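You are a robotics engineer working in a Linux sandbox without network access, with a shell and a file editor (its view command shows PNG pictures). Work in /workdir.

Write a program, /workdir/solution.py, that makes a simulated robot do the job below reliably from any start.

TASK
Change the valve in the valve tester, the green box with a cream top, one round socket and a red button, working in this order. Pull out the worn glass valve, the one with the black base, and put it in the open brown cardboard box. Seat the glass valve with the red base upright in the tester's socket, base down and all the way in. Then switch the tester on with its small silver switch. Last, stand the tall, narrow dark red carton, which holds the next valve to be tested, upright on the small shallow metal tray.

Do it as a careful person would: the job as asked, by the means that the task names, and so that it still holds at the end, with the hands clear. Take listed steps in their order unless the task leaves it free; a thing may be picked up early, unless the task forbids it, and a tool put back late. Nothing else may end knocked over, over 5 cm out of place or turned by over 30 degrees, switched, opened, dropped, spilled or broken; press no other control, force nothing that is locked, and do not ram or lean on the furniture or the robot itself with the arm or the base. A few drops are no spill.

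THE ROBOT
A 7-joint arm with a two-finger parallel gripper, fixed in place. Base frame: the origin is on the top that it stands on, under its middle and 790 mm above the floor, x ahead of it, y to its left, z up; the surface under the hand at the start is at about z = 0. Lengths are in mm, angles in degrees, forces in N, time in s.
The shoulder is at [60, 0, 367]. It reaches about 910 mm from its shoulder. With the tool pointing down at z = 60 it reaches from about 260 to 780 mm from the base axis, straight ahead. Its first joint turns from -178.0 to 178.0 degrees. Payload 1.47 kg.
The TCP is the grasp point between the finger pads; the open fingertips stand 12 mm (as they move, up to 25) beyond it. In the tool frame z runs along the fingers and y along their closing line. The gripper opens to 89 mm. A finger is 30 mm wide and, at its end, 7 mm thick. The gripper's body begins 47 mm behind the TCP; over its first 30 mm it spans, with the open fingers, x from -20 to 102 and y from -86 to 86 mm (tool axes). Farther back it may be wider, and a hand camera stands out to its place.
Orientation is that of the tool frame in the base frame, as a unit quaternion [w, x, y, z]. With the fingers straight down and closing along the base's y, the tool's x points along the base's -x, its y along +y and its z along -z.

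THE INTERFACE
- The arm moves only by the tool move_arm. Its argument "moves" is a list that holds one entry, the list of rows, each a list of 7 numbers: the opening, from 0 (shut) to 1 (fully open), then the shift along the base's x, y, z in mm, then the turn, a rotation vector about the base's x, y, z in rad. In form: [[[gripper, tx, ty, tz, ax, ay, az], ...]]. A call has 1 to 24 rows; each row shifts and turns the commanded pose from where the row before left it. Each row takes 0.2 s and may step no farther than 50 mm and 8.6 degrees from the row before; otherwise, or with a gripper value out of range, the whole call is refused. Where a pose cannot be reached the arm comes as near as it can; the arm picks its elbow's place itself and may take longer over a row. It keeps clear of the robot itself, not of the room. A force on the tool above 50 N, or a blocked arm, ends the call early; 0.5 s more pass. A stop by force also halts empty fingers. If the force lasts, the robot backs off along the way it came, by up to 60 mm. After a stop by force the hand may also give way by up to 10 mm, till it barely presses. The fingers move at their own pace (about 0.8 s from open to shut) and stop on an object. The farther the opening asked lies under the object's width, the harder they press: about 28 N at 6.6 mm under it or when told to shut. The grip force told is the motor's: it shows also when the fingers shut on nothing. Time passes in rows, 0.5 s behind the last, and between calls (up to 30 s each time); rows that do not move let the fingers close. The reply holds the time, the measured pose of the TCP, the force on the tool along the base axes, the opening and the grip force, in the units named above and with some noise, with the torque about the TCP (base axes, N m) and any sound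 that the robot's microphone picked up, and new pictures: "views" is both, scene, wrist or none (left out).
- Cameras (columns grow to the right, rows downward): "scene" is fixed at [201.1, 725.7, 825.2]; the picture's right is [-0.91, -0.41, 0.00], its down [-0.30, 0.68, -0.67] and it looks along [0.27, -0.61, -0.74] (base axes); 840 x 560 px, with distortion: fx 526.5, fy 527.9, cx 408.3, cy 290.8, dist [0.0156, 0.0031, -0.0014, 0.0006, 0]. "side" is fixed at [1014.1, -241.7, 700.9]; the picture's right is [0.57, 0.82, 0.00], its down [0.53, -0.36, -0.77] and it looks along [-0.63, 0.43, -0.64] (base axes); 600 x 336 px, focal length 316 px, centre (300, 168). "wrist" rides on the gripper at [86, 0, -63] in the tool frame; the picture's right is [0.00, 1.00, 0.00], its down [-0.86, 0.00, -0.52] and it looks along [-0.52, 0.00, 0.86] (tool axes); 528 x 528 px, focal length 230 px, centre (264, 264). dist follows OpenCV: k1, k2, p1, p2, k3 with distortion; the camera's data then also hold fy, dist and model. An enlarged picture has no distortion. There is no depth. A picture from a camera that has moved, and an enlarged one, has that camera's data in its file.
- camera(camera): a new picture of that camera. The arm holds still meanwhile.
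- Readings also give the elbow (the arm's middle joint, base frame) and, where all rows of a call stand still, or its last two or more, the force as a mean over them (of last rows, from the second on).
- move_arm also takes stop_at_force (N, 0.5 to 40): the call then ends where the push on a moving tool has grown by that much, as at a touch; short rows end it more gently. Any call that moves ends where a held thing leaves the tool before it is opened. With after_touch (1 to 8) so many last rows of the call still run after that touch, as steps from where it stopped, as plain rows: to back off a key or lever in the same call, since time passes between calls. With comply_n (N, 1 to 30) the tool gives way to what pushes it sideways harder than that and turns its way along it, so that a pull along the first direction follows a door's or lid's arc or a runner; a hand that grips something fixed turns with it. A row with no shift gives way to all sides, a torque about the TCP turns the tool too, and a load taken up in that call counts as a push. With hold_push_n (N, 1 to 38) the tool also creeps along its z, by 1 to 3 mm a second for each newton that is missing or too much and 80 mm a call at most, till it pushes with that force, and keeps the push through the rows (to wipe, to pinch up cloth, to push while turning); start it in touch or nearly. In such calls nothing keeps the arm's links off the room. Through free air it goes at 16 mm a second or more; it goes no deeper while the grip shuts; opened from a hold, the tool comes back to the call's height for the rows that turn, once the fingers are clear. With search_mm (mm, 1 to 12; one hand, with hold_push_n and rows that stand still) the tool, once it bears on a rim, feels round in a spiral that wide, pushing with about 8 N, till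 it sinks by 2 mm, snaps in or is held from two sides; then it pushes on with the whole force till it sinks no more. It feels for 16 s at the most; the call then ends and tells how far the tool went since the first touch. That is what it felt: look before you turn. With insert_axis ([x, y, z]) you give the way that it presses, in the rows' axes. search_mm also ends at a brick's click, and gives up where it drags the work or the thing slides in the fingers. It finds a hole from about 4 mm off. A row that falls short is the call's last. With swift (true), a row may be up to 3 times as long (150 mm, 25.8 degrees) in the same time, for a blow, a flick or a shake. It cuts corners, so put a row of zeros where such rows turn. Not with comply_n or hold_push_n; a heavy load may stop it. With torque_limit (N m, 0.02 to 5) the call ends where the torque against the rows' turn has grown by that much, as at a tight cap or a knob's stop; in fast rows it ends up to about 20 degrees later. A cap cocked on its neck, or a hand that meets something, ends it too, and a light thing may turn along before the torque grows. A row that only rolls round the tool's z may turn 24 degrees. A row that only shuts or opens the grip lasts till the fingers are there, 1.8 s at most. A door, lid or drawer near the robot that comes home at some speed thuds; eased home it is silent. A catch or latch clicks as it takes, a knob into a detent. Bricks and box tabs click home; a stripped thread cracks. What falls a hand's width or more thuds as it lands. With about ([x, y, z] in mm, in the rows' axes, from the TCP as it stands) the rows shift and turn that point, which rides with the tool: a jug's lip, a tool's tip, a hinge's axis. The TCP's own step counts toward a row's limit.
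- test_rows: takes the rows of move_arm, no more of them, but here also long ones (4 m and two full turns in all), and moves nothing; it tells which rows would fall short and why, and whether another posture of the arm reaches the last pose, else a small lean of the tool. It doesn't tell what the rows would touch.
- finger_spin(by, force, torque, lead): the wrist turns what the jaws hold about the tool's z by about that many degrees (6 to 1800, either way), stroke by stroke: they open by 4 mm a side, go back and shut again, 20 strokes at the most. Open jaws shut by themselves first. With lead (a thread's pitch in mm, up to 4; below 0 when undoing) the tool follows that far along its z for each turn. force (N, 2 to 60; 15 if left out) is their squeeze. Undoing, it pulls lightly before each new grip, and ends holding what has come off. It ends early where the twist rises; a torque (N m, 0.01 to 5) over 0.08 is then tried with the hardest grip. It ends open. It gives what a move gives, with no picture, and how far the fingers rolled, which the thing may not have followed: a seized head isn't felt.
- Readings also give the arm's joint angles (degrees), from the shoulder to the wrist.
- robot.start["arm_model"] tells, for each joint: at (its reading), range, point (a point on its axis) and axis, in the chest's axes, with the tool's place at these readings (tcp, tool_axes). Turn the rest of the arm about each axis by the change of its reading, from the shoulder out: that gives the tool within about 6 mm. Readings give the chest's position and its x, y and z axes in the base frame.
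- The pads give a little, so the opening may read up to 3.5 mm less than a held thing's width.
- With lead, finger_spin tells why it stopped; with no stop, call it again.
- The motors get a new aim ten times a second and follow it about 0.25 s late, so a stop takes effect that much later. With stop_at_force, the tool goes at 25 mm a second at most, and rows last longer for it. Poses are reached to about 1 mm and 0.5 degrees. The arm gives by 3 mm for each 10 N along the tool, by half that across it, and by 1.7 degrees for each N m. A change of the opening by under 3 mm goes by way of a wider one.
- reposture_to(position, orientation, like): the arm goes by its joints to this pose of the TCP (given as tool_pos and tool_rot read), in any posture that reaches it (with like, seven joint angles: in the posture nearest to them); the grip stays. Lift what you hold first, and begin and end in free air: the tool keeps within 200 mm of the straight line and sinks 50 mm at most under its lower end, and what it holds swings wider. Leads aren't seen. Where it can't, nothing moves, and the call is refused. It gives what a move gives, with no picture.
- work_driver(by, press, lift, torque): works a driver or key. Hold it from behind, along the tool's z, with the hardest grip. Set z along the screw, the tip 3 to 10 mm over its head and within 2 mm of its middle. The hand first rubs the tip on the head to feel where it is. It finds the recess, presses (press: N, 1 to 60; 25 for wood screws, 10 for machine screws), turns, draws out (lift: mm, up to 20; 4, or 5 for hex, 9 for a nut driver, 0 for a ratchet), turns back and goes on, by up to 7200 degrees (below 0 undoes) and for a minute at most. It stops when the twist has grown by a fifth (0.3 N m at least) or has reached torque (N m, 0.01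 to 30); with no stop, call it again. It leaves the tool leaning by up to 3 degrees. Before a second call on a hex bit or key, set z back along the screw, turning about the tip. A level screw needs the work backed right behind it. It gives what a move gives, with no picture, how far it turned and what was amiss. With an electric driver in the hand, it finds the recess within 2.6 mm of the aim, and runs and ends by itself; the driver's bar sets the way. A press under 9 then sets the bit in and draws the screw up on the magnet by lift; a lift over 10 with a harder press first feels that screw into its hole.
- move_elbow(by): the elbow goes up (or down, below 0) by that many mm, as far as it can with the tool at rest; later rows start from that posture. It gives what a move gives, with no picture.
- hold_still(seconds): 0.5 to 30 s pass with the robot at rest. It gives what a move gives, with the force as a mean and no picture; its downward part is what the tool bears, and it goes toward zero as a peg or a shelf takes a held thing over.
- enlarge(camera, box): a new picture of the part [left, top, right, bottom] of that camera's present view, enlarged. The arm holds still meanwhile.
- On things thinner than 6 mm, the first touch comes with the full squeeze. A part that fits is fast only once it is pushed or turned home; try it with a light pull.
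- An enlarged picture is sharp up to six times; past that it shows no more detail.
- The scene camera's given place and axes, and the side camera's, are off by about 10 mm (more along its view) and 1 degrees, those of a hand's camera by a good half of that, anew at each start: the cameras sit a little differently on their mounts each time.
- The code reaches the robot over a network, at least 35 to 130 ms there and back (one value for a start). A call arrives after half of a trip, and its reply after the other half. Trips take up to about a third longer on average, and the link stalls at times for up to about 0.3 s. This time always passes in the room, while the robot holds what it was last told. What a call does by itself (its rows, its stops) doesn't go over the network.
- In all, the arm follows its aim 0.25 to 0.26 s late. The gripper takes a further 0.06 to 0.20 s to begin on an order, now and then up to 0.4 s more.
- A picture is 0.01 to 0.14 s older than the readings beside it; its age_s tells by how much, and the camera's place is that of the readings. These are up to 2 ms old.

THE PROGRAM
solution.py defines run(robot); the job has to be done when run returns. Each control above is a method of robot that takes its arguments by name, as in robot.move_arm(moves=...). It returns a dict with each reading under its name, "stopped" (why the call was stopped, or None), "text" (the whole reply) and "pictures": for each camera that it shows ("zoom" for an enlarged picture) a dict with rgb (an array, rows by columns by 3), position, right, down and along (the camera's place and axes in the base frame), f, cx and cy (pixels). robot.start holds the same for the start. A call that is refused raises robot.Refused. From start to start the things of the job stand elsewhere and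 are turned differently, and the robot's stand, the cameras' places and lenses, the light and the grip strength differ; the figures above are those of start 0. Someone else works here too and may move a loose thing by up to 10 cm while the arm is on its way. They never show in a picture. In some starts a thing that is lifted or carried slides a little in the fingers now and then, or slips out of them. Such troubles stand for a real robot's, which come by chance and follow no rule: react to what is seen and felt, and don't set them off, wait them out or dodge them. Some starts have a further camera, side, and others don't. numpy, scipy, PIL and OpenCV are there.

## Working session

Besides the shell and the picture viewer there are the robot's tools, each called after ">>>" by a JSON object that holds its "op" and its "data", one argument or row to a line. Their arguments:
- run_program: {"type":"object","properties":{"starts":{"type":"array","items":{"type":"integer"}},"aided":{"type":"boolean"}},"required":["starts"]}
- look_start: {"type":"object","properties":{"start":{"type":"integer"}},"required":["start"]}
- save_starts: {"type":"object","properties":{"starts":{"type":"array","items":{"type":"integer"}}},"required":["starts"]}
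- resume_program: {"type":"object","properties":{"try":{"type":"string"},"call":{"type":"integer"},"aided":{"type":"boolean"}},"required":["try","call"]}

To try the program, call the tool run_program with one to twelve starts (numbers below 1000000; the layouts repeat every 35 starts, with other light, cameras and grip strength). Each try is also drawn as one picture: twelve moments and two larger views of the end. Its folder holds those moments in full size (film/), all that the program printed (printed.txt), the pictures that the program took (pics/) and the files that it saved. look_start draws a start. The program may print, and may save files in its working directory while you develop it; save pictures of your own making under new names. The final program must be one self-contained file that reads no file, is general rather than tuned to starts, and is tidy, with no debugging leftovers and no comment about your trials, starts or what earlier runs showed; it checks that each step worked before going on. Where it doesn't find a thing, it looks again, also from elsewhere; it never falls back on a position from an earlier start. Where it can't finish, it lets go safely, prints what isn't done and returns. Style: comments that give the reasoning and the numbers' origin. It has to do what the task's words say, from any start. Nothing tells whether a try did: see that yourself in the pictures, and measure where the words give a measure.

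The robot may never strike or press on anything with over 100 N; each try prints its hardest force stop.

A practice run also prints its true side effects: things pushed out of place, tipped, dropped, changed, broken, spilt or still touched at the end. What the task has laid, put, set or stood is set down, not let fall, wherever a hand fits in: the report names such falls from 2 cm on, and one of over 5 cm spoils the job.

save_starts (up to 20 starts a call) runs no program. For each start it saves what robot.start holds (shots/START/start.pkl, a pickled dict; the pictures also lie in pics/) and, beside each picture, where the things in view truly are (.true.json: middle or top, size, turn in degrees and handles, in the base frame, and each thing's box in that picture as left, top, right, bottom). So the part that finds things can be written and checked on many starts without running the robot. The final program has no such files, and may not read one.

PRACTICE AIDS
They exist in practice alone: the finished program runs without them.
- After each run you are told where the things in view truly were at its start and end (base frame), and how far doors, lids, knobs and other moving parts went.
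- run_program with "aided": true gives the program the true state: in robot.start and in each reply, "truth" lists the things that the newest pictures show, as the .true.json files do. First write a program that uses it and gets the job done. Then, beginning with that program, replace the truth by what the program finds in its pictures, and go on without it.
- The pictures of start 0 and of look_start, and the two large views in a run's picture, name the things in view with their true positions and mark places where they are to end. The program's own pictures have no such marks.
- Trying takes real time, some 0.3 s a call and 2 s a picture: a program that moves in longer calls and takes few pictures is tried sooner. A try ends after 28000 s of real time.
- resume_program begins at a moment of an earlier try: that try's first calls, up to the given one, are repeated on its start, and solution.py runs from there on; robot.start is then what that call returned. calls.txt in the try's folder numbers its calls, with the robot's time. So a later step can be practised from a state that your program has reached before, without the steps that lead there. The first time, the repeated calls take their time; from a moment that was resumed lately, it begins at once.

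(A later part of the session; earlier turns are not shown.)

>>> {"op": "run_program", "data": {
  "starts": [306,308,281,284,287,290]
}}

```text
start 306: the program ran to its end; ended at 223 s after 140 calls; force stops 0; side effects: none; picture: runs/037_start306/film.png
truly, at the start (base frame, mm): power valve middle [732.0, -53.0, 105.0], turned -45.0 degrees; mailing carton middle [560.0, 600.0, 50.0], turned 156.0 degrees; power valve middle [401.0, 336.0, 41.0], turned -107.0 degrees; valve tester socket top [732.0, -53.0, 63.0], turned -135.0 degrees; valve tester power switch middle [753.0, 68.0, 72.0], turned to -0.0 degrees (shut 0.0, open 50.0); boxed power valve middle [633.0, 80.0, 48.0], turned 111.0 degrees; parts tray middle [658.0, 178.0, 7.0], turned -30.0 degrees; metronome pendulum catch middle [446.0, 148.0, 202.0], turned to -0.0 degrees (shut 0.0, open 70.0); metronome pendulum middle [440.0, 154.0, 131.0], turned to 0.0 degrees (shut -28.0, open 28.0); metronome middle [471.0, 123.0, 105.0], turned -135.0 degrees; metronome winding key middle [424.0, 71.0, 40.0], turned to -0.0 degrees (shut 0.0, open 360.0); soldering iron middle [412.0, 13.0, 43.0], turned -135.0 degrees; solder wire dispenser middle [371.0, -102.0, 31.0], turned -135.0 degrees; valve tester test button middle [714.0, 36.0, 63.0], slid to -0.0 (shut 0.0, open 2.0); soldering iron cord middle [581.0, -77.0, 11.0]; jack plug with its wire hooked on middle [235.0, -128.0, 88.0], turned -135.0 degrees
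truly, at the end (base frame, mm): power valve middle [587.0, 584.0, 47.0], turned 38.0 degrees; mailing carton middle [560.0, 600.0, 50.0], turned 156.0 degrees; power valve middle [733.0, -54.0, 105.0], turned -156.0 degrees; valve tester socket top [732.0, -53.0, 63.0], turned -135.0 degrees; valve tester power switch middle [760.0, 60.0, 72.0], turned to 50.0 degrees (shut 0.0, open 50.0); boxed power valve middle [658.0, 179.0, 50.0], turned -123.0 degrees; parts tray middle [658.0, 178.0, 7.0], turned -30.0 degrees; metronome pendulum catch middle [446.0, 148.0, 202.0], turned to -0.0 degrees (shut 0.0, open 70.0); metronome pendulum middle [440.0, 154.0, 131.0], turned to 0.0 degrees (shut -28.0, open 28.0); metronome middle [471.0, 123.0, 105.0], turned -135.0 degrees; metronome winding key middle [424.0, 71.0, 40.0], turned to -0.0 degrees (shut 0.0, open 360.0); soldering iron middle [412.0, 13.0, 43.0], turned -135.0 degrees; valve tester test button middle [714.0, 36.0, 63.0], slid to -0.0 (shut 0.0, open 2.0); radio microphone pack middle [650.0, 290.0, 28.0], turned -135.0 degrees; battery meter test button middle [724.0, 229.0, 29.0], slid to -0.0 (shut 0.0, open 2.0); radio microphone pack middle [597.0, 343.0, 28.0], turned -135.0 degrees
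truly, parts that move: valve tester power switch turns from 0 (shut) to 50 (open) degrees: -0 at the start, -0 to 50 on the way, 50 at the end; metronome pendulum catch turns from 0 (shut) to 70 (open) degrees: -0 at the start, -0 to -0 on the way, -0 at the end; metronome pendulum turns from -28 (shut) to 28 (open) degrees: 0 at the start, 0 to 0 on the way, 0 at the end; metronome winding key turns from 0 (shut) to 360 (open) degrees: -0 at the start, -0 to -0 on the way, -0 at the end; valve tester test button slides from 0 (shut) to 2 (open) mm: -0 at the start, -0 to -0 on the way, -0 at the end; soldering station heat knob turns from 0 (shut) to 270 (open) degrees: 0 at the start, 0 to 0 on the way, 0 at the end; spring vice sprung jaw slides from 0 (shut) to 16 (open) mm: 0.5 at the start, 0.5 to 0.5 on the way, 0.5 at the end; soldering station power switch turns from 0 (shut) to 50 (open) degrees: -0 at the start, -0 to -0 on the way, -0 at the end
Trying again: the cardboard box is no longer where it was
All steps are done.

start 308: the program ran to its end; ended at 243 s after 131 calls; force stops 0; side effects: none; picture: runs/037_start308/film.png
truly, at the start (base frame, mm): power valve middle [805.0, -16.0, 101.0], turned 43.0 degrees; mailing carton middle [615.0, 666.0, 50.0], turned -39.0 degrees; power valve middle [400.0, 422.0, 41.0], turned 65.0 degrees; valve tester socket top [767.0, -17.0, 63.0], turned -135.0 degrees; valve tester power switch middle [788.0, 103.0, 72.0], turned to -0.0 degrees (shut 0.0, open 50.0); boxed power valve middle [637.0, 118.0, 48.0], turned -27.0 degrees; parts tray middle [668.0, 216.0, 7.0], turned 150.0 degrees; metronome pendulum catch middle [481.0, 184.0, 202.0], turned to -0.0 degrees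 (shut 0.0, open 70.0); metronome pendulum middle [476.0, 189.0, 131.0], turned to 0.0 degrees (shut -28.0, open 28.0); metronome middle [507.0, 158.0, 105.0], turned -135.0 degrees; metronome winding key middle [459.0, 106.0, 40.0], turned to -0.0 degrees (shut 0.0, open 360.0); soldering iron middle [447.0, 48.0, 43.0], turned -135.0 degrees; radio microphone pack middle [633.0, 379.0, 28.0], turned -135.0 degrees; jack plug with its wire hooked on middle [270.0, -92.0, 88.0], turned -135.0 degrees; solder wire dispenser middle [406.0, -67.0, 31.0], turned -135.0 degrees; radio microphone pack middle [686.0, 326.0, 28.0], turned -135.0 degrees
truly, at the end (base frame, mm): power valve middle [597.0, 657.0, 47.0], turned 167.0 degrees; mailing carton middle [615.0, 666.0, 50.0], turned -39.0 degrees; power valve middle [769.0, -18.0, 105.0], turned 9.0 degrees; valve tester socket top [767.0, -17.0, 63.0], turned -135.0 degrees; valve tester power switch middle [796.0, 95.0, 72.0], turned to 50.0 degrees (shut 0.0, open 50.0); boxed power valve middle [668.0, 216.0, 50.0], turned 59.0 degrees; parts tray middle [668.0, 216.0, 7.0], turned 150.0 degrees; metronome pendulum catch middle [481.0, 184.0, 202.0], turned to -0.0 degrees (shut 0.0, open 70.0); metronome pendulum middle [476.0, 189.0, 131.0], turned to 0.0 degrees (shut -28.0, open 28.0); metronome middle [507.0, 158.0, 105.0], turned -135.0 degrees; metronome winding key middle [459.0, 106.0, 40.0], turned to -0.0 degrees (shut 0.0, open 360.0); soldering iron middle [447.0, 48.0, 43.0], turned -135.0 degrees; valve tester test button middle [750.0, 71.0, 63.0], slid to -0.0 (shut 0.0, open 2.0); soldering iron cord middle [616.0, -41.0, 11.0]; soldering station power switch middle [612.0, -119.0, 64.0],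 turned to -0.0 degrees (shut 0.0, open 50.0); radio microphone pack middle [686.0, 326.0, 28.0], turned -135.0 degrees
truly, parts that move: valve tester power switch turns from 0 (shut) to 50 (open) degrees: -0 at the start, -0 to 50 on the way, 50 at the end; metronome pendulum catch turns from 0 (shut) to 70 (open) degrees: -0 at the start, -0 to -0 on the way, -0 at the end; metronome pendulum turns from -28 (shut) to 28 (open) degrees: 0 at the start, 0 to 0 on the way, 0 at the end; metronome winding key turns from 0 (shut) to 360 (open) degrees: -0 at the start, -0 to -0 on the way, -0 at the end; spring vice sprung jaw slides from 0 (shut) to 16 (open) mm: 0.5 at the start, 0.5 to 0.5 on the way, 0.5 at the end; soldering station heat knob turns from 0 (shut) to 270 (open) degrees: 0 at the start, 0 to 0 on the way, 0 at the end; soldering station power switch turns from 0 (shut) to 50 (open) degrees: -0 at the start, -0 to -0 on the way, -0 at the end; battery meter test button slides from 0 (shut) to 2 (open) mm: -0 at the start, -0 to -0 on the way, -0 at the end
Trying again: the valve with the black base is no longer where it was
All steps are done.

start 281: the program ran to its end; ended at 205 s after 131 calls; force stops 0; side effects: none; picture: runs/037_start281/film.png
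truly, at the start (base frame, mm): power valve middle [732.0, -53.0, 105.0], turned -45.0 degrees; mailing carton middle [430.0, 479.0, 50.0], turned -64.0 degrees; power valve middle [322.0, 342.0, 41.0], turned 58.0 degrees; valve tester socket top [732.0, -53.0, 63.0], turned -135.0 degrees; valve tester power switch middle [753.0, 68.0, 72.0], turned to -0.0 degrees (shut 0.0, open 50.0); boxed power valve middle [593.0, 222.0, 48.0], turned -59.0 degrees; parts tray middle [691.0, 161.0, 7.0], turned -42.0 degrees; metronome pendulum catch middle [446.0, 148.0, 202.0], turned to -0.0 degrees (shut 0.0, open 70.0); soldering station heat knob middle [527.0, -209.0, 62.0], turned to 0.0 degrees (shut 0.0, open 270.0); soldering station power switch middle [577.0, -155.0, 64.0], turned to -0.0 degrees (shut 0.0, open 50.0); soldering iron middle [412.0, 13.0, 43.0], turned -135.0 degrees; solder wire dispenser middle [371.0, -102.0, 31.0], turned -135.0 degrees; fume extractor fan wheel middle [432.0, -346.0, 115.0], turned to 0.0 degrees (shut 0.0, open 360.0); jack plug with its wire hooked on middle [235.0, -128.0, 88.0], turned -135.0 degrees; metronome pendulum middle [440.0, 154.0, 131.0], turned to 0.0 degrees (shut -28.0, open 28.0); soldering station middle [566.0, -212.0, 48.0], turned -135.0 degrees
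truly, at the end (base frame, mm): power valve middle [433.0, 476.0, 47.0], turned 43.0 degrees; mailing carton middle [430.0, 479.0, 50.0], turned -64.0 degrees; power valve middle [733.0, -52.0, 105.0], turned -9.0 degrees; valve tester socket top [732.0, -53.0, 63.0], turned -135.0 degrees; valve tester power switch middle [760.0, 60.0, 72.0], turned to 50.0 degrees (shut 0.0, open 50.0); boxed power valve middle [689.0, 161.0, 50.0], turned -46.0 degrees; parts tray middle [691.0, 161.0, 7.0], turned -42.0 degrees; metronome pendulum catch middle [446.0, 148.0, 202.0], turned to -0.0 degrees (shut 0.0, open 70.0); metronome pendulum middle [440.0, 154.0, 131.0], turned to 0.0 degrees (shut -28.0, open 28.0); metronome middle [471.0, 123.0, 105.0], turned -135.0 degrees; metronome winding key middle [424.0, 71.0, 40.0], turned to -0.0 degrees (shut 0.0, open 360.0); valve tester test button middle [714.0, 36.0, 63.0], slid to -0.0 (shut 0.0, open 2.0); soldering iron middle [412.0, 13.0, 43.0], turned -135.0 degrees; radio microphone pack middle [650.0, 290.0, 28.0], turned -135.0 degrees; battery meter test button middle [724.0, 229.0, 29.0], slid to -0.0 (shut 0.0, open 2.0); radio microphone pack middle [597.0, 343.0, 28.0], turned -135.0 degrees
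truly, parts that move: valve tester power switch turns from 0 (shut) to 50 (open) degrees: -0 at the start, -0 to 50 on the way, 50 at the end; metronome pendulum catch turns from 0 (shut) to 70 (open) degrees: -0 at the start, -0 to -0 on the way, -0 at the end; soldering station heat knob turns from 0 (shut) to 270 (open) degrees: 0 at the start, 0 to 0 on the way, 0 at the end; soldering station power switch turns from 0 (shut) to 50 (open) degrees: -0 at the start, -0 to -0 on the way, -0 at the end; fume extractor fan wheel turns from 0 (shut) to 360 (open) degrees: 0 at the start, 0 to 0 on the way, 0 at the end; metronome pendulum turns from -28 (shut) to 28 (open) degrees: 0 at the start, 0 to 0 on the way, 0 at the end; metronome winding key turns from 0 (shut) to 360 (open) degrees: -0 at the start, -0 to -0 on the way, -0 at the end; valve tester test button slides from 0 (shut) to 2 (open) mm: -0 at the start, -0 to -0 on the way, -0 at the end
All steps are done.

start 284: the program ran to its end; ended at 207 s after 125 calls; force stops 0; side effects: none; picture: runs/037_start284/film.png
truly, at the start (base frame, mm): power valve middle [734.0, -91.0, 101.0], turned -99.0 degrees; mailing carton middle [604.0, 615.0, 50.0], turned 41.0 degrees; power valve middle [578.0, 74.0, 41.0], turned 134.0 degrees; valve tester socket top [697.0, -88.0, 63.0], turned -135.0 degrees; valve tester power switch middle [717.0, 32.0, 72.0], turned to -0.0 degrees (shut 0.0, open 50.0); boxed power valve middle [411.0, 327.0, 48.0], turned 43.0 degrees; parts tray middle [655.0, 125.0, 7.0], turned -42.0 degrees; metronome pendulum catch middle [410.0, 113.0, 202.0], turned to -0.0 degrees (shut 0.0, open 70.0); metronome pendulum middle [405.0, 118.0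, 131.0], turned to 0.0 degrees (shut -28.0, open 28.0); metronome middle [436.0, 87.0, 105.0], turned -135.0 degrees; metronome winding key middle [389.0, 35.0, 40.0], turned to -0.0 degrees (shut 0.0, open 360.0); radio microphone pack middle [562.0, 308.0, 28.0], turned -135.0 degrees; radio microphone pack middle [615.0, 255.0, 28.0], turned -135.0 degrees; radio microphone pack middle [612.0, 357.0, 28.0], turned -135.0 degrees; soldering iron middle [377.0, -23.0, 43.0], turned -135.0 degrees; radio microphone pack middle [665.0, 304.0, 28.0], turned -135.0 degrees
truly, at the end (base frame, mm): power valve middle [577.0, 597.0, 47.0], turned -63.0 degrees; mailing carton middle [604.0, 615.0, 50.0], turned 41.0 degrees; power valve middle [694.0, -88.0, 105.0], turned 88.0 degrees; valve tester socket top [697.0, -88.0, 63.0], turned -135.0 degrees; valve tester power switch middle [725.0, 24.0, 72.0], turned to 50.0 degrees (shut 0.0, open 50.0); boxed power valve middle [655.0, 124.0, 50.0], turned 52.0 degrees; parts tray middle [655.0, 125.0, 7.0], turned -42.0 degrees; metronome pendulum catch middle [410.0, 113.0, 202.0], turned to -0.0 degrees (shut 0.0, open 70.0); metronome pendulum middle [405.0, 118.0, 131.0], turned to 0.0 degrees (shut -28.0, open 28.0); metronome middle [436.0, 87.0, 105.0], turned -135.0 degrees; valve tester test button middle [679.0, 0.0, 63.0], slid to -0.0 (shut 0.0, open 2.0); radio microphone pack middle [615.0, 255.0, 28.0], turned -135.0 degrees; metronome winding key middle [389.0, 35.0, 40.0], turned to -0.0 degrees (shut 0.0, open 360.0); battery meter test button middle [689.0, 194.0, 29.0], slid to -0.0 (shut 0.0, open 2.0); radio microphone pack middle [562.0, 308.0, 28.0], turned -135.0 degrees; soldering iron middle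 [377.0, -23.0, 43.0], turned -135.0 degrees
truly, parts that move: valve tester power switch turns from 0 (shut) to 50 (open) degrees: -0 at the start, -0 to 50 on the way, 50 at the end; metronome pendulum catch turns from 0 (shut) to 70 (open) degrees: -0 at the start, -0 to -0 on the way, -0 at the end; metronome pendulum turns from -28 (shut) to 28 (open) degrees: 0 at the start, 0 to 0 on the way, 0 at the end; metronome winding key turns from 0 (shut) to 360 (open) degrees: -0 at the start, -0 to -0 on the way, -0 at the end; soldering station power switch turns from 0 (shut) to 50 (open) degrees: -0 at the start, -0 to -0 on the way, -0 at the end; soldering station heat knob turns from 0 (shut) to 270 (open) degrees: 0 at the start, 0 to 0 on the way, 0 at the end; valve tester test button slides from 0 (shut) to 2 (open) mm: -0 at the start, -0 to -0 on the way, -0 at the end; battery meter test button slides from 0 (shut) to 2 (open) mm: -0 at the start, -0 to -0 on the way, -0 at the end
All steps are done.

start 287: the program ran to its end; ended at 230 s after 144 calls; force stops 0; side effects: none; picture: runs/037_start287/film.png
truly, at the start (base frame, mm): power valve middle [732.0, -53.0, 105.0], turned -45.0 degrees; mailing carton middle [494.0, 497.0, 50.0], turned 67.0 degrees; power valve middle [378.0, 304.0, 41.0], turned 58.0 degrees; valve tester socket top [732.0, -53.0, 63.0], turned -135.0 degrees; valve tester power switch middle [753.0, 68.0, 72.0], turned to -0.0 degrees (shut 0.0, open 50.0); boxed power valve middle [476.0, 245.0, 48.0], turned 126.0 degrees; parts tray middle [563.0, 212.0, 7.0], turned 57.0 degrees; metronome pendulum catch middle [446.0, 148.0, 202.0], turned to -0.0 degrees (shut 0.0, open 70.0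); metronome pendulum middle [441.0, 153.0, 131.0], turned to 0.0 degrees (shut -28.0, open 28.0); metronome middle [471.0, 123.0, 105.0], turned -135.0 degrees; metronome winding key middle [424.0, 70.0, 40.0], turned to -0.0 degrees (shut 0.0, open 360.0); soldering iron middle [412.0, 12.0, 43.0], turned -135.0 degrees; radio microphone pack middle [598.0, 343.0, 28.0], turned -135.0 degrees; radio microphone pack middle [651.0, 290.0, 28.0], turned -135.0 degrees; radio microphone pack middle [647.0, 392.0, 28.0], turned -135.0 degrees; radio microphone pack middle [700.0, 339.0, 28.0], turned -135.0 degrees
truly, at the end (base frame, mm): power valve middle [494.0, 489.0, 47.0], turned 13.0 degrees; mailing carton middle [494.0, 497.0, 50.0], turned 67.0 degrees; power valve middle [734.0, -55.0, 105.0], turned -33.0 degrees; valve tester socket top [732.0, -53.0, 63.0], turned -135.0 degrees; valve tester power switch middle [760.0, 60.0, 72.0], turned to 50.0 degrees (shut 0.0, open 50.0); boxed power valve middle [601.0, 165.0, 50.0], turned 147.0 degrees; parts tray middle [600.0, 165.0, 7.0], turned 54.0 degrees; metronome pendulum catch middle [446.0, 148.0, 202.0], turned to -0.0 degrees (shut 0.0, open 70.0); metronome pendulum middle [441.0, 153.0, 131.0], turned to 0.0 degrees (shut -28.0, open 28.0); metronome middle [471.0, 123.0, 105.0], turned -135.0 degrees; metronome winding key middle [424.0, 70.0, 40.0], turned to -0.0 degrees (shut 0.0, open 360.0); soldering iron middle [412.0, 12.0, 43.0], turned -135.0 degrees; valve tester test button middle [714.0, 35.0, 63.0], slid to -0.0 (shut 0.0, open 2.0); radio microphone pack middle [651.0, 290.0, 28.0], turned -135.0 degrees; battery meter test button middle [724.0, 229.0, 29.0], slid to -0.0 (shut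 0.0, open 2.0); radio microphone pack middle [598.0, 343.0, 28.0], turned -135.0 degrees
truly, parts that move: valve tester power switch turns from 0 (shut) to 50 (open) degrees: -0 at the start, -0 to 50 on the way, 50 at the end; metronome pendulum catch turns from 0 (shut) to 70 (open) degrees: -0 at the start, -0 to -0 on the way, -0 at the end; metronome pendulum turns from -28 (shut) to 28 (open) degrees: 0 at the start, 0 to 0 on the way, 0 at the end; metronome winding key turns from 0 (shut) to 360 (open) degrees: -0 at the start, -0 to -0 on the way, -0 at the end; soldering station power switch turns from 0 (shut) to 50 (open) degrees: -0 at the start, -0 to -0 on the way, -0 at the end; soldering station heat knob turns from 0 (shut) to 270 (open) degrees: 0 at the start, 0 to 0 on the way, 0 at the end; valve tester test button slides from 0 (shut) to 2 (open) mm: -0 at the start, -0 to -0 on the way, -0 at the end; battery meter test button slides from 0 (shut) to 2 (open) mm: -0 at the start, -0 to -0 on the way, -0 at the end
Trying again: the metal tray is no longer where it was
All steps are done.

start 290: the program ran to its end; ended at 243 s after 143 calls; force stops 0; side effects: none; picture: runs/037_start290/film.png
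truly, at the start (base frame, mm): power valve middle [732.0, -53.0, 105.0], turned -45.0 degrees; mailing carton middle [359.0, 431.0, 50.0], turned -33.0 degrees; power valve middle [455.0, 268.0, 41.0], turned 163.0 degrees; valve tester socket top [732.0, -53.0, 63.0], turned -135.0 degrees; valve tester power switch middle [753.0, 68.0, 72.0], turned to -0.0 degrees (shut 0.0, open 50.0); boxed power valve middle [646.0, 75.0, 48.0], turned 114.0 degrees; parts tray middle [691.0, 161.0, 7.0], turned -42.0 degrees; metronome pendulum catch middle [446.0, 148.0, 202.0], turned to -0.0 degrees (shut 0.0, open 70.0); metronome pendulum middle [440.0, 154.0, 131.0], turned to 0.0 degrees (shut -28.0, open 28.0); metronome middle [471.0, 123.0, 105.0], turned -135.0 degrees; radio microphone pack middle [597.0, 343.0, 28.0], turned -135.0 degrees; radio microphone pack middle [647.0, 393.0, 28.0], turned -135.0 degrees; radio microphone pack middle [650.0, 290.0, 28.0], turned -135.0 degrees; metronome winding key middle [424.0, 71.0, 40.0], turned to -0.0 degrees (shut 0.0, open 360.0); radio microphone pack middle [700.0, 340.0, 28.0], turned -135.0 degrees
truly, at the end (base frame, mm): power valve middle [364.0, 429.0, 47.0], turned 48.0 degrees; mailing carton middle [359.0, 431.0, 50.0], turned -33.0 degrees; power valve middle [731.0, -52.0, 105.0], turned 145.0 degrees; valve tester socket top [732.0, -53.0, 63.0], turned -135.0 degrees; valve tester power switch middle [760.0, 60.0, 72.0], turned to 50.0 degrees (shut 0.0, open 50.0); boxed power valve middle [693.0, 163.0, 50.0], turned 44.0 degrees; parts tray middle [691.0, 161.0, 7.0], turned -42.0 degrees; metronome pendulum catch middle [446.0, 148.0, 202.0], turned to -0.0 degrees (shut 0.0, open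 70.0); metronome pendulum middle [440.0, 154.0, 131.0], turned to 0.0 degrees (shut -28.0, open 28.0); metronome middle [471.0, 123.0, 105.0], turned -135.0 degrees; metronome winding key middle [424.0, 71.0, 40.0], turned to -0.0 degrees (shut 0.0, open 360.0); soldering iron middle [412.0, 13.0, 43.0], turned -135.0 degrees; valve tester test button middle [714.0, 36.0, 63.0], slid to -0.0 (shut 0.0, open 2.0); radio microphone pack middle [650.0, 290.0, 28.0], turned -135.0 degrees; battery meter test button middle [724.0, 229.0, 29.0], slid to -0.0 (shut 0.0, open 2.0); radio microphone pack middle [597.0, 343.0, 28.0], turned -135.0 degrees
truly, parts that move: valve tester power switch turns from 0 (shut) to 50 (open) degrees: -0 at the start, -0 to 50 on the way, 50 at the end; metronome pendulum catch turns from 0 (shut) to 70 (open) degrees: -0 at the start, -0 to -0 on the way, -0 at the end; metronome pendulum turns from -28 (shut) to 28 (open) degrees: 0 at the start, 0 to 0 on the way, 0 at the end; metronome winding key turns from 0 (shut) to 360 (open) degrees: -0 at the start, -0 to -0 on the way, -0 at the end; soldering station power switch turns from 0 (shut) to 50 (open) degrees: -0 at the start, -0 to -0 on the way, -0 at the end; soldering station heat knob turns from 0 (shut) to 270 (open) degrees: 0 at the start, 0 to 0 on the way, 0 at the end; valve tester test button slides from 0 (shut) to 2 (open) mm: -0 at the start, -0 to -0 on the way, -0 at the end; battery meter test button slides from 0 (shut) to 2 (open) mm: -0 at the start, -0 to -0 on the way, -0 at the end
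All steps are done.
```

View /workdir/runs/037_start308/film.png

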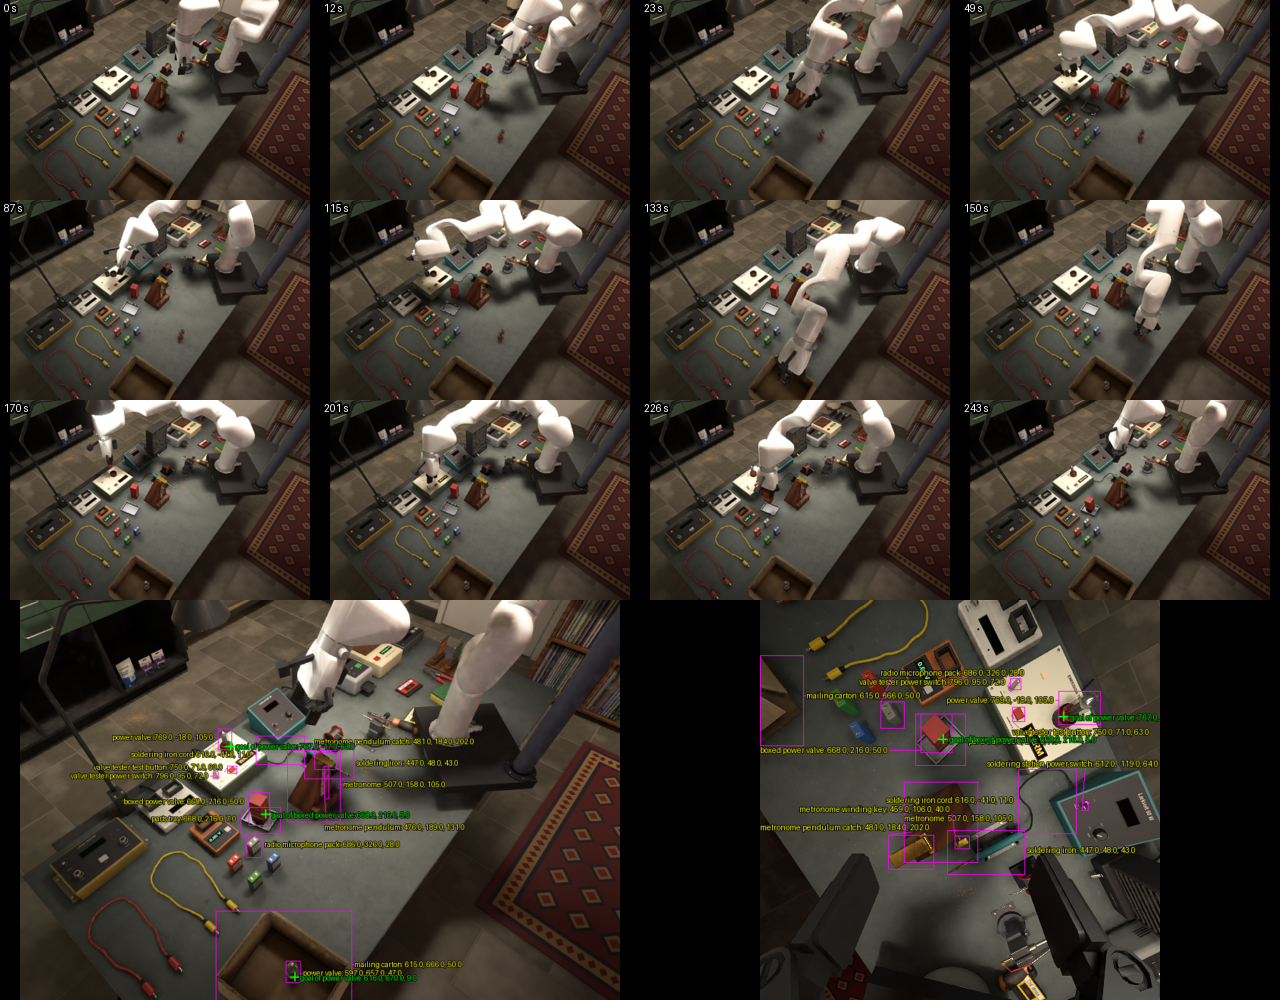

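View /workdir/runs/037_start287/film.png

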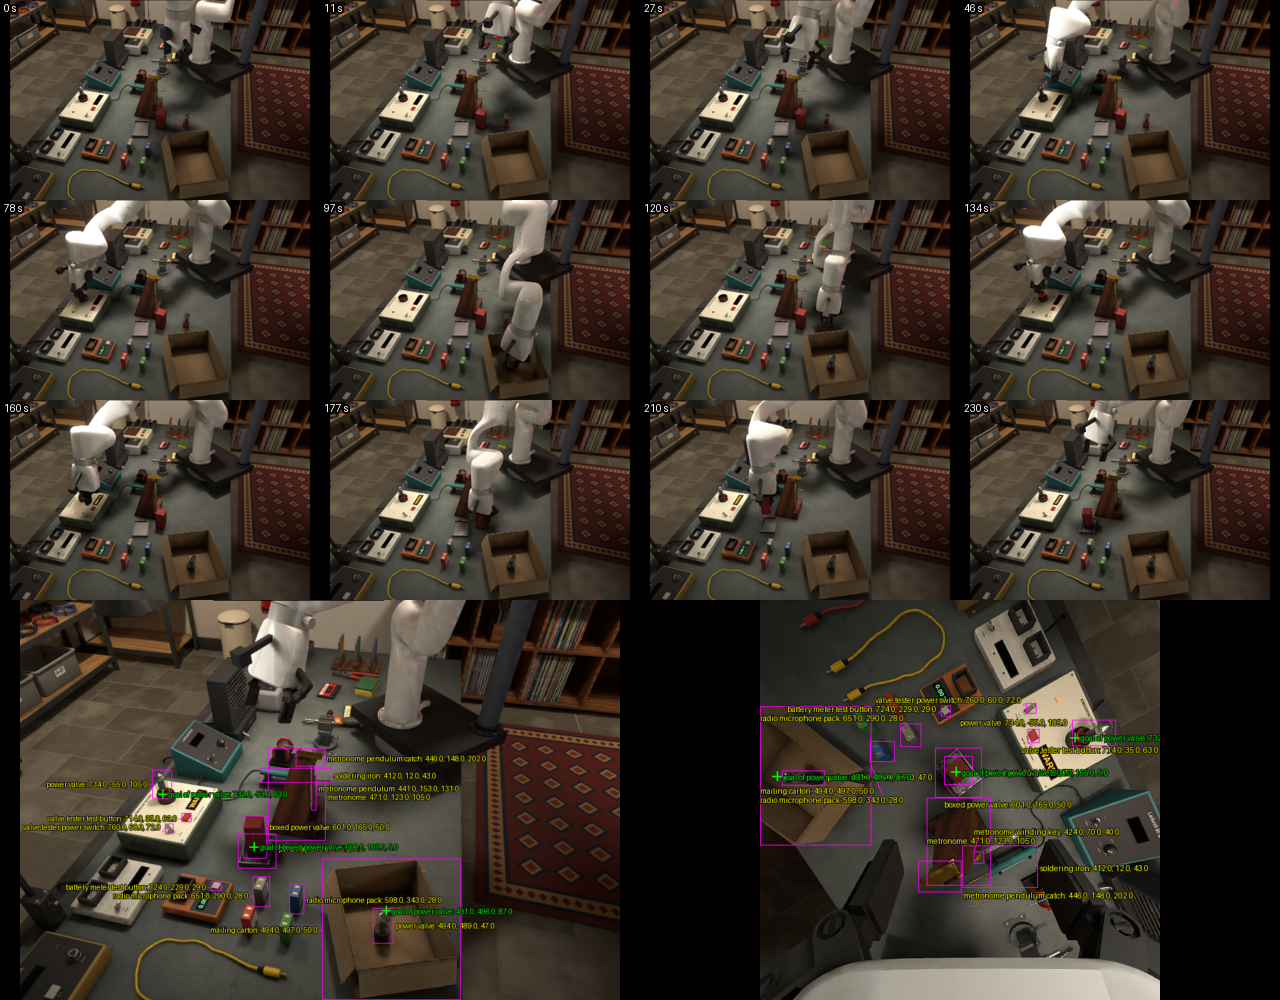

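```bash
cd /workdir; ls runs/037_start308 runs/037_start308/pics | head -120 | tr '\n' ' '; echo; cut -c1-170 runs/037_start308/calls.txt | sed -n 30,70p
```

```text
runs/037_start308: calls.txt film film.png pics printed.txt solution.py  runs/037_start308/pics: 000_scene.json 000_scene.png 000_side.json 000_side.png 000_wrist.json 000_wrist.png 004_wrist.json 004_wrist.png 007_wrist.json 007_wrist.png 009_wrist.json 009_wrist.png 011_wrist.json 011_wrist.png 014_wrist.json 014_wrist.png 016_wrist.json 016_wrist.png 019_wrist.json 019_wrist.png 021_wrist.json 021_wrist.png 024_wrist.json 024_wrist.png 026_wrist.json 026_wrist.png 028_wrist.json 028_wrist.png 031_wrist.json 031_wrist.png 034_wrist.json 034_wrist.png 036_wrist.json 036_wrist.png 039_wrist.json 039_wrist.png 043_zoom.json 043_zoom.png 045_wrist.json 045_wrist.png 048_wrist.json 048_wrist.png 050_wrist.json 050_wrist.png 052_wrist.json 052_wrist.png 055_wrist.json 055_wrist.png 059_zoom.json 059_zoom.png 070_wrist.json 070_wrist.png 078_wrist.json 078_wrist.png 082_zoom.json 082_zoom.png 089_zoom.json 089_zoom.png 098_wrist.json 098_wrist.png 100_zoom.json 100_zoom.png 112_zoom.json 112_zoom.png 114_wrist.json 114_wrist.png 126_wrist.json 126_wrist.png 128_wrist.json 128_wrist.png 135_wrist.json 135_wrist.png 142_wrist.json 142_wrist.png 143_wrist.json 143_wrist.png 151_wrist.json 151_wrist.png 
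30 45.7 s move_arm
31 48.7 s move_arm
32 49.7 s move_arm
33 82.1 s move_arm
34 83.1 s move_arm
35 83.1 s enlarge
36 84.7 s move_arm
37 85.7 s move_arm
38 87.3 s move_arm
39 88.2 s move_arm
40 89.8 s move_arm
41 90.8 s move_arm
42 92.1 s move_arm
43 93.1 s move_arm
44 94.5 s move_arm
45 95.4 s move_arm
46 115.1 s move_arm
47 116.8 s move_arm
48 116.9 s enlarge
49 118.0 s move_arm
50 118.8 s move_arm
51 122.2 s move_arm
52 123.1 s move_arm
53 124.3 s move_arm
54 125.2 s move_arm
55 127.0 s move_arm
56 133.4 s move_arm
57 134.4 s move_arm
58 135.8 s move_arm
59 136.9 s move_arm
60 142.2 s move_arm
61 143.1 s move_arm
62 144.3 s move_arm
63 146.1 s move_arm
64 147.0 s move_arm
65 149.7 s move_arm
66 150.7 s move_arm
67 150.7 s enlarge
68 151.7 s move_arm
69 152.4 s move_arm
70 153.4 s move_arm
```

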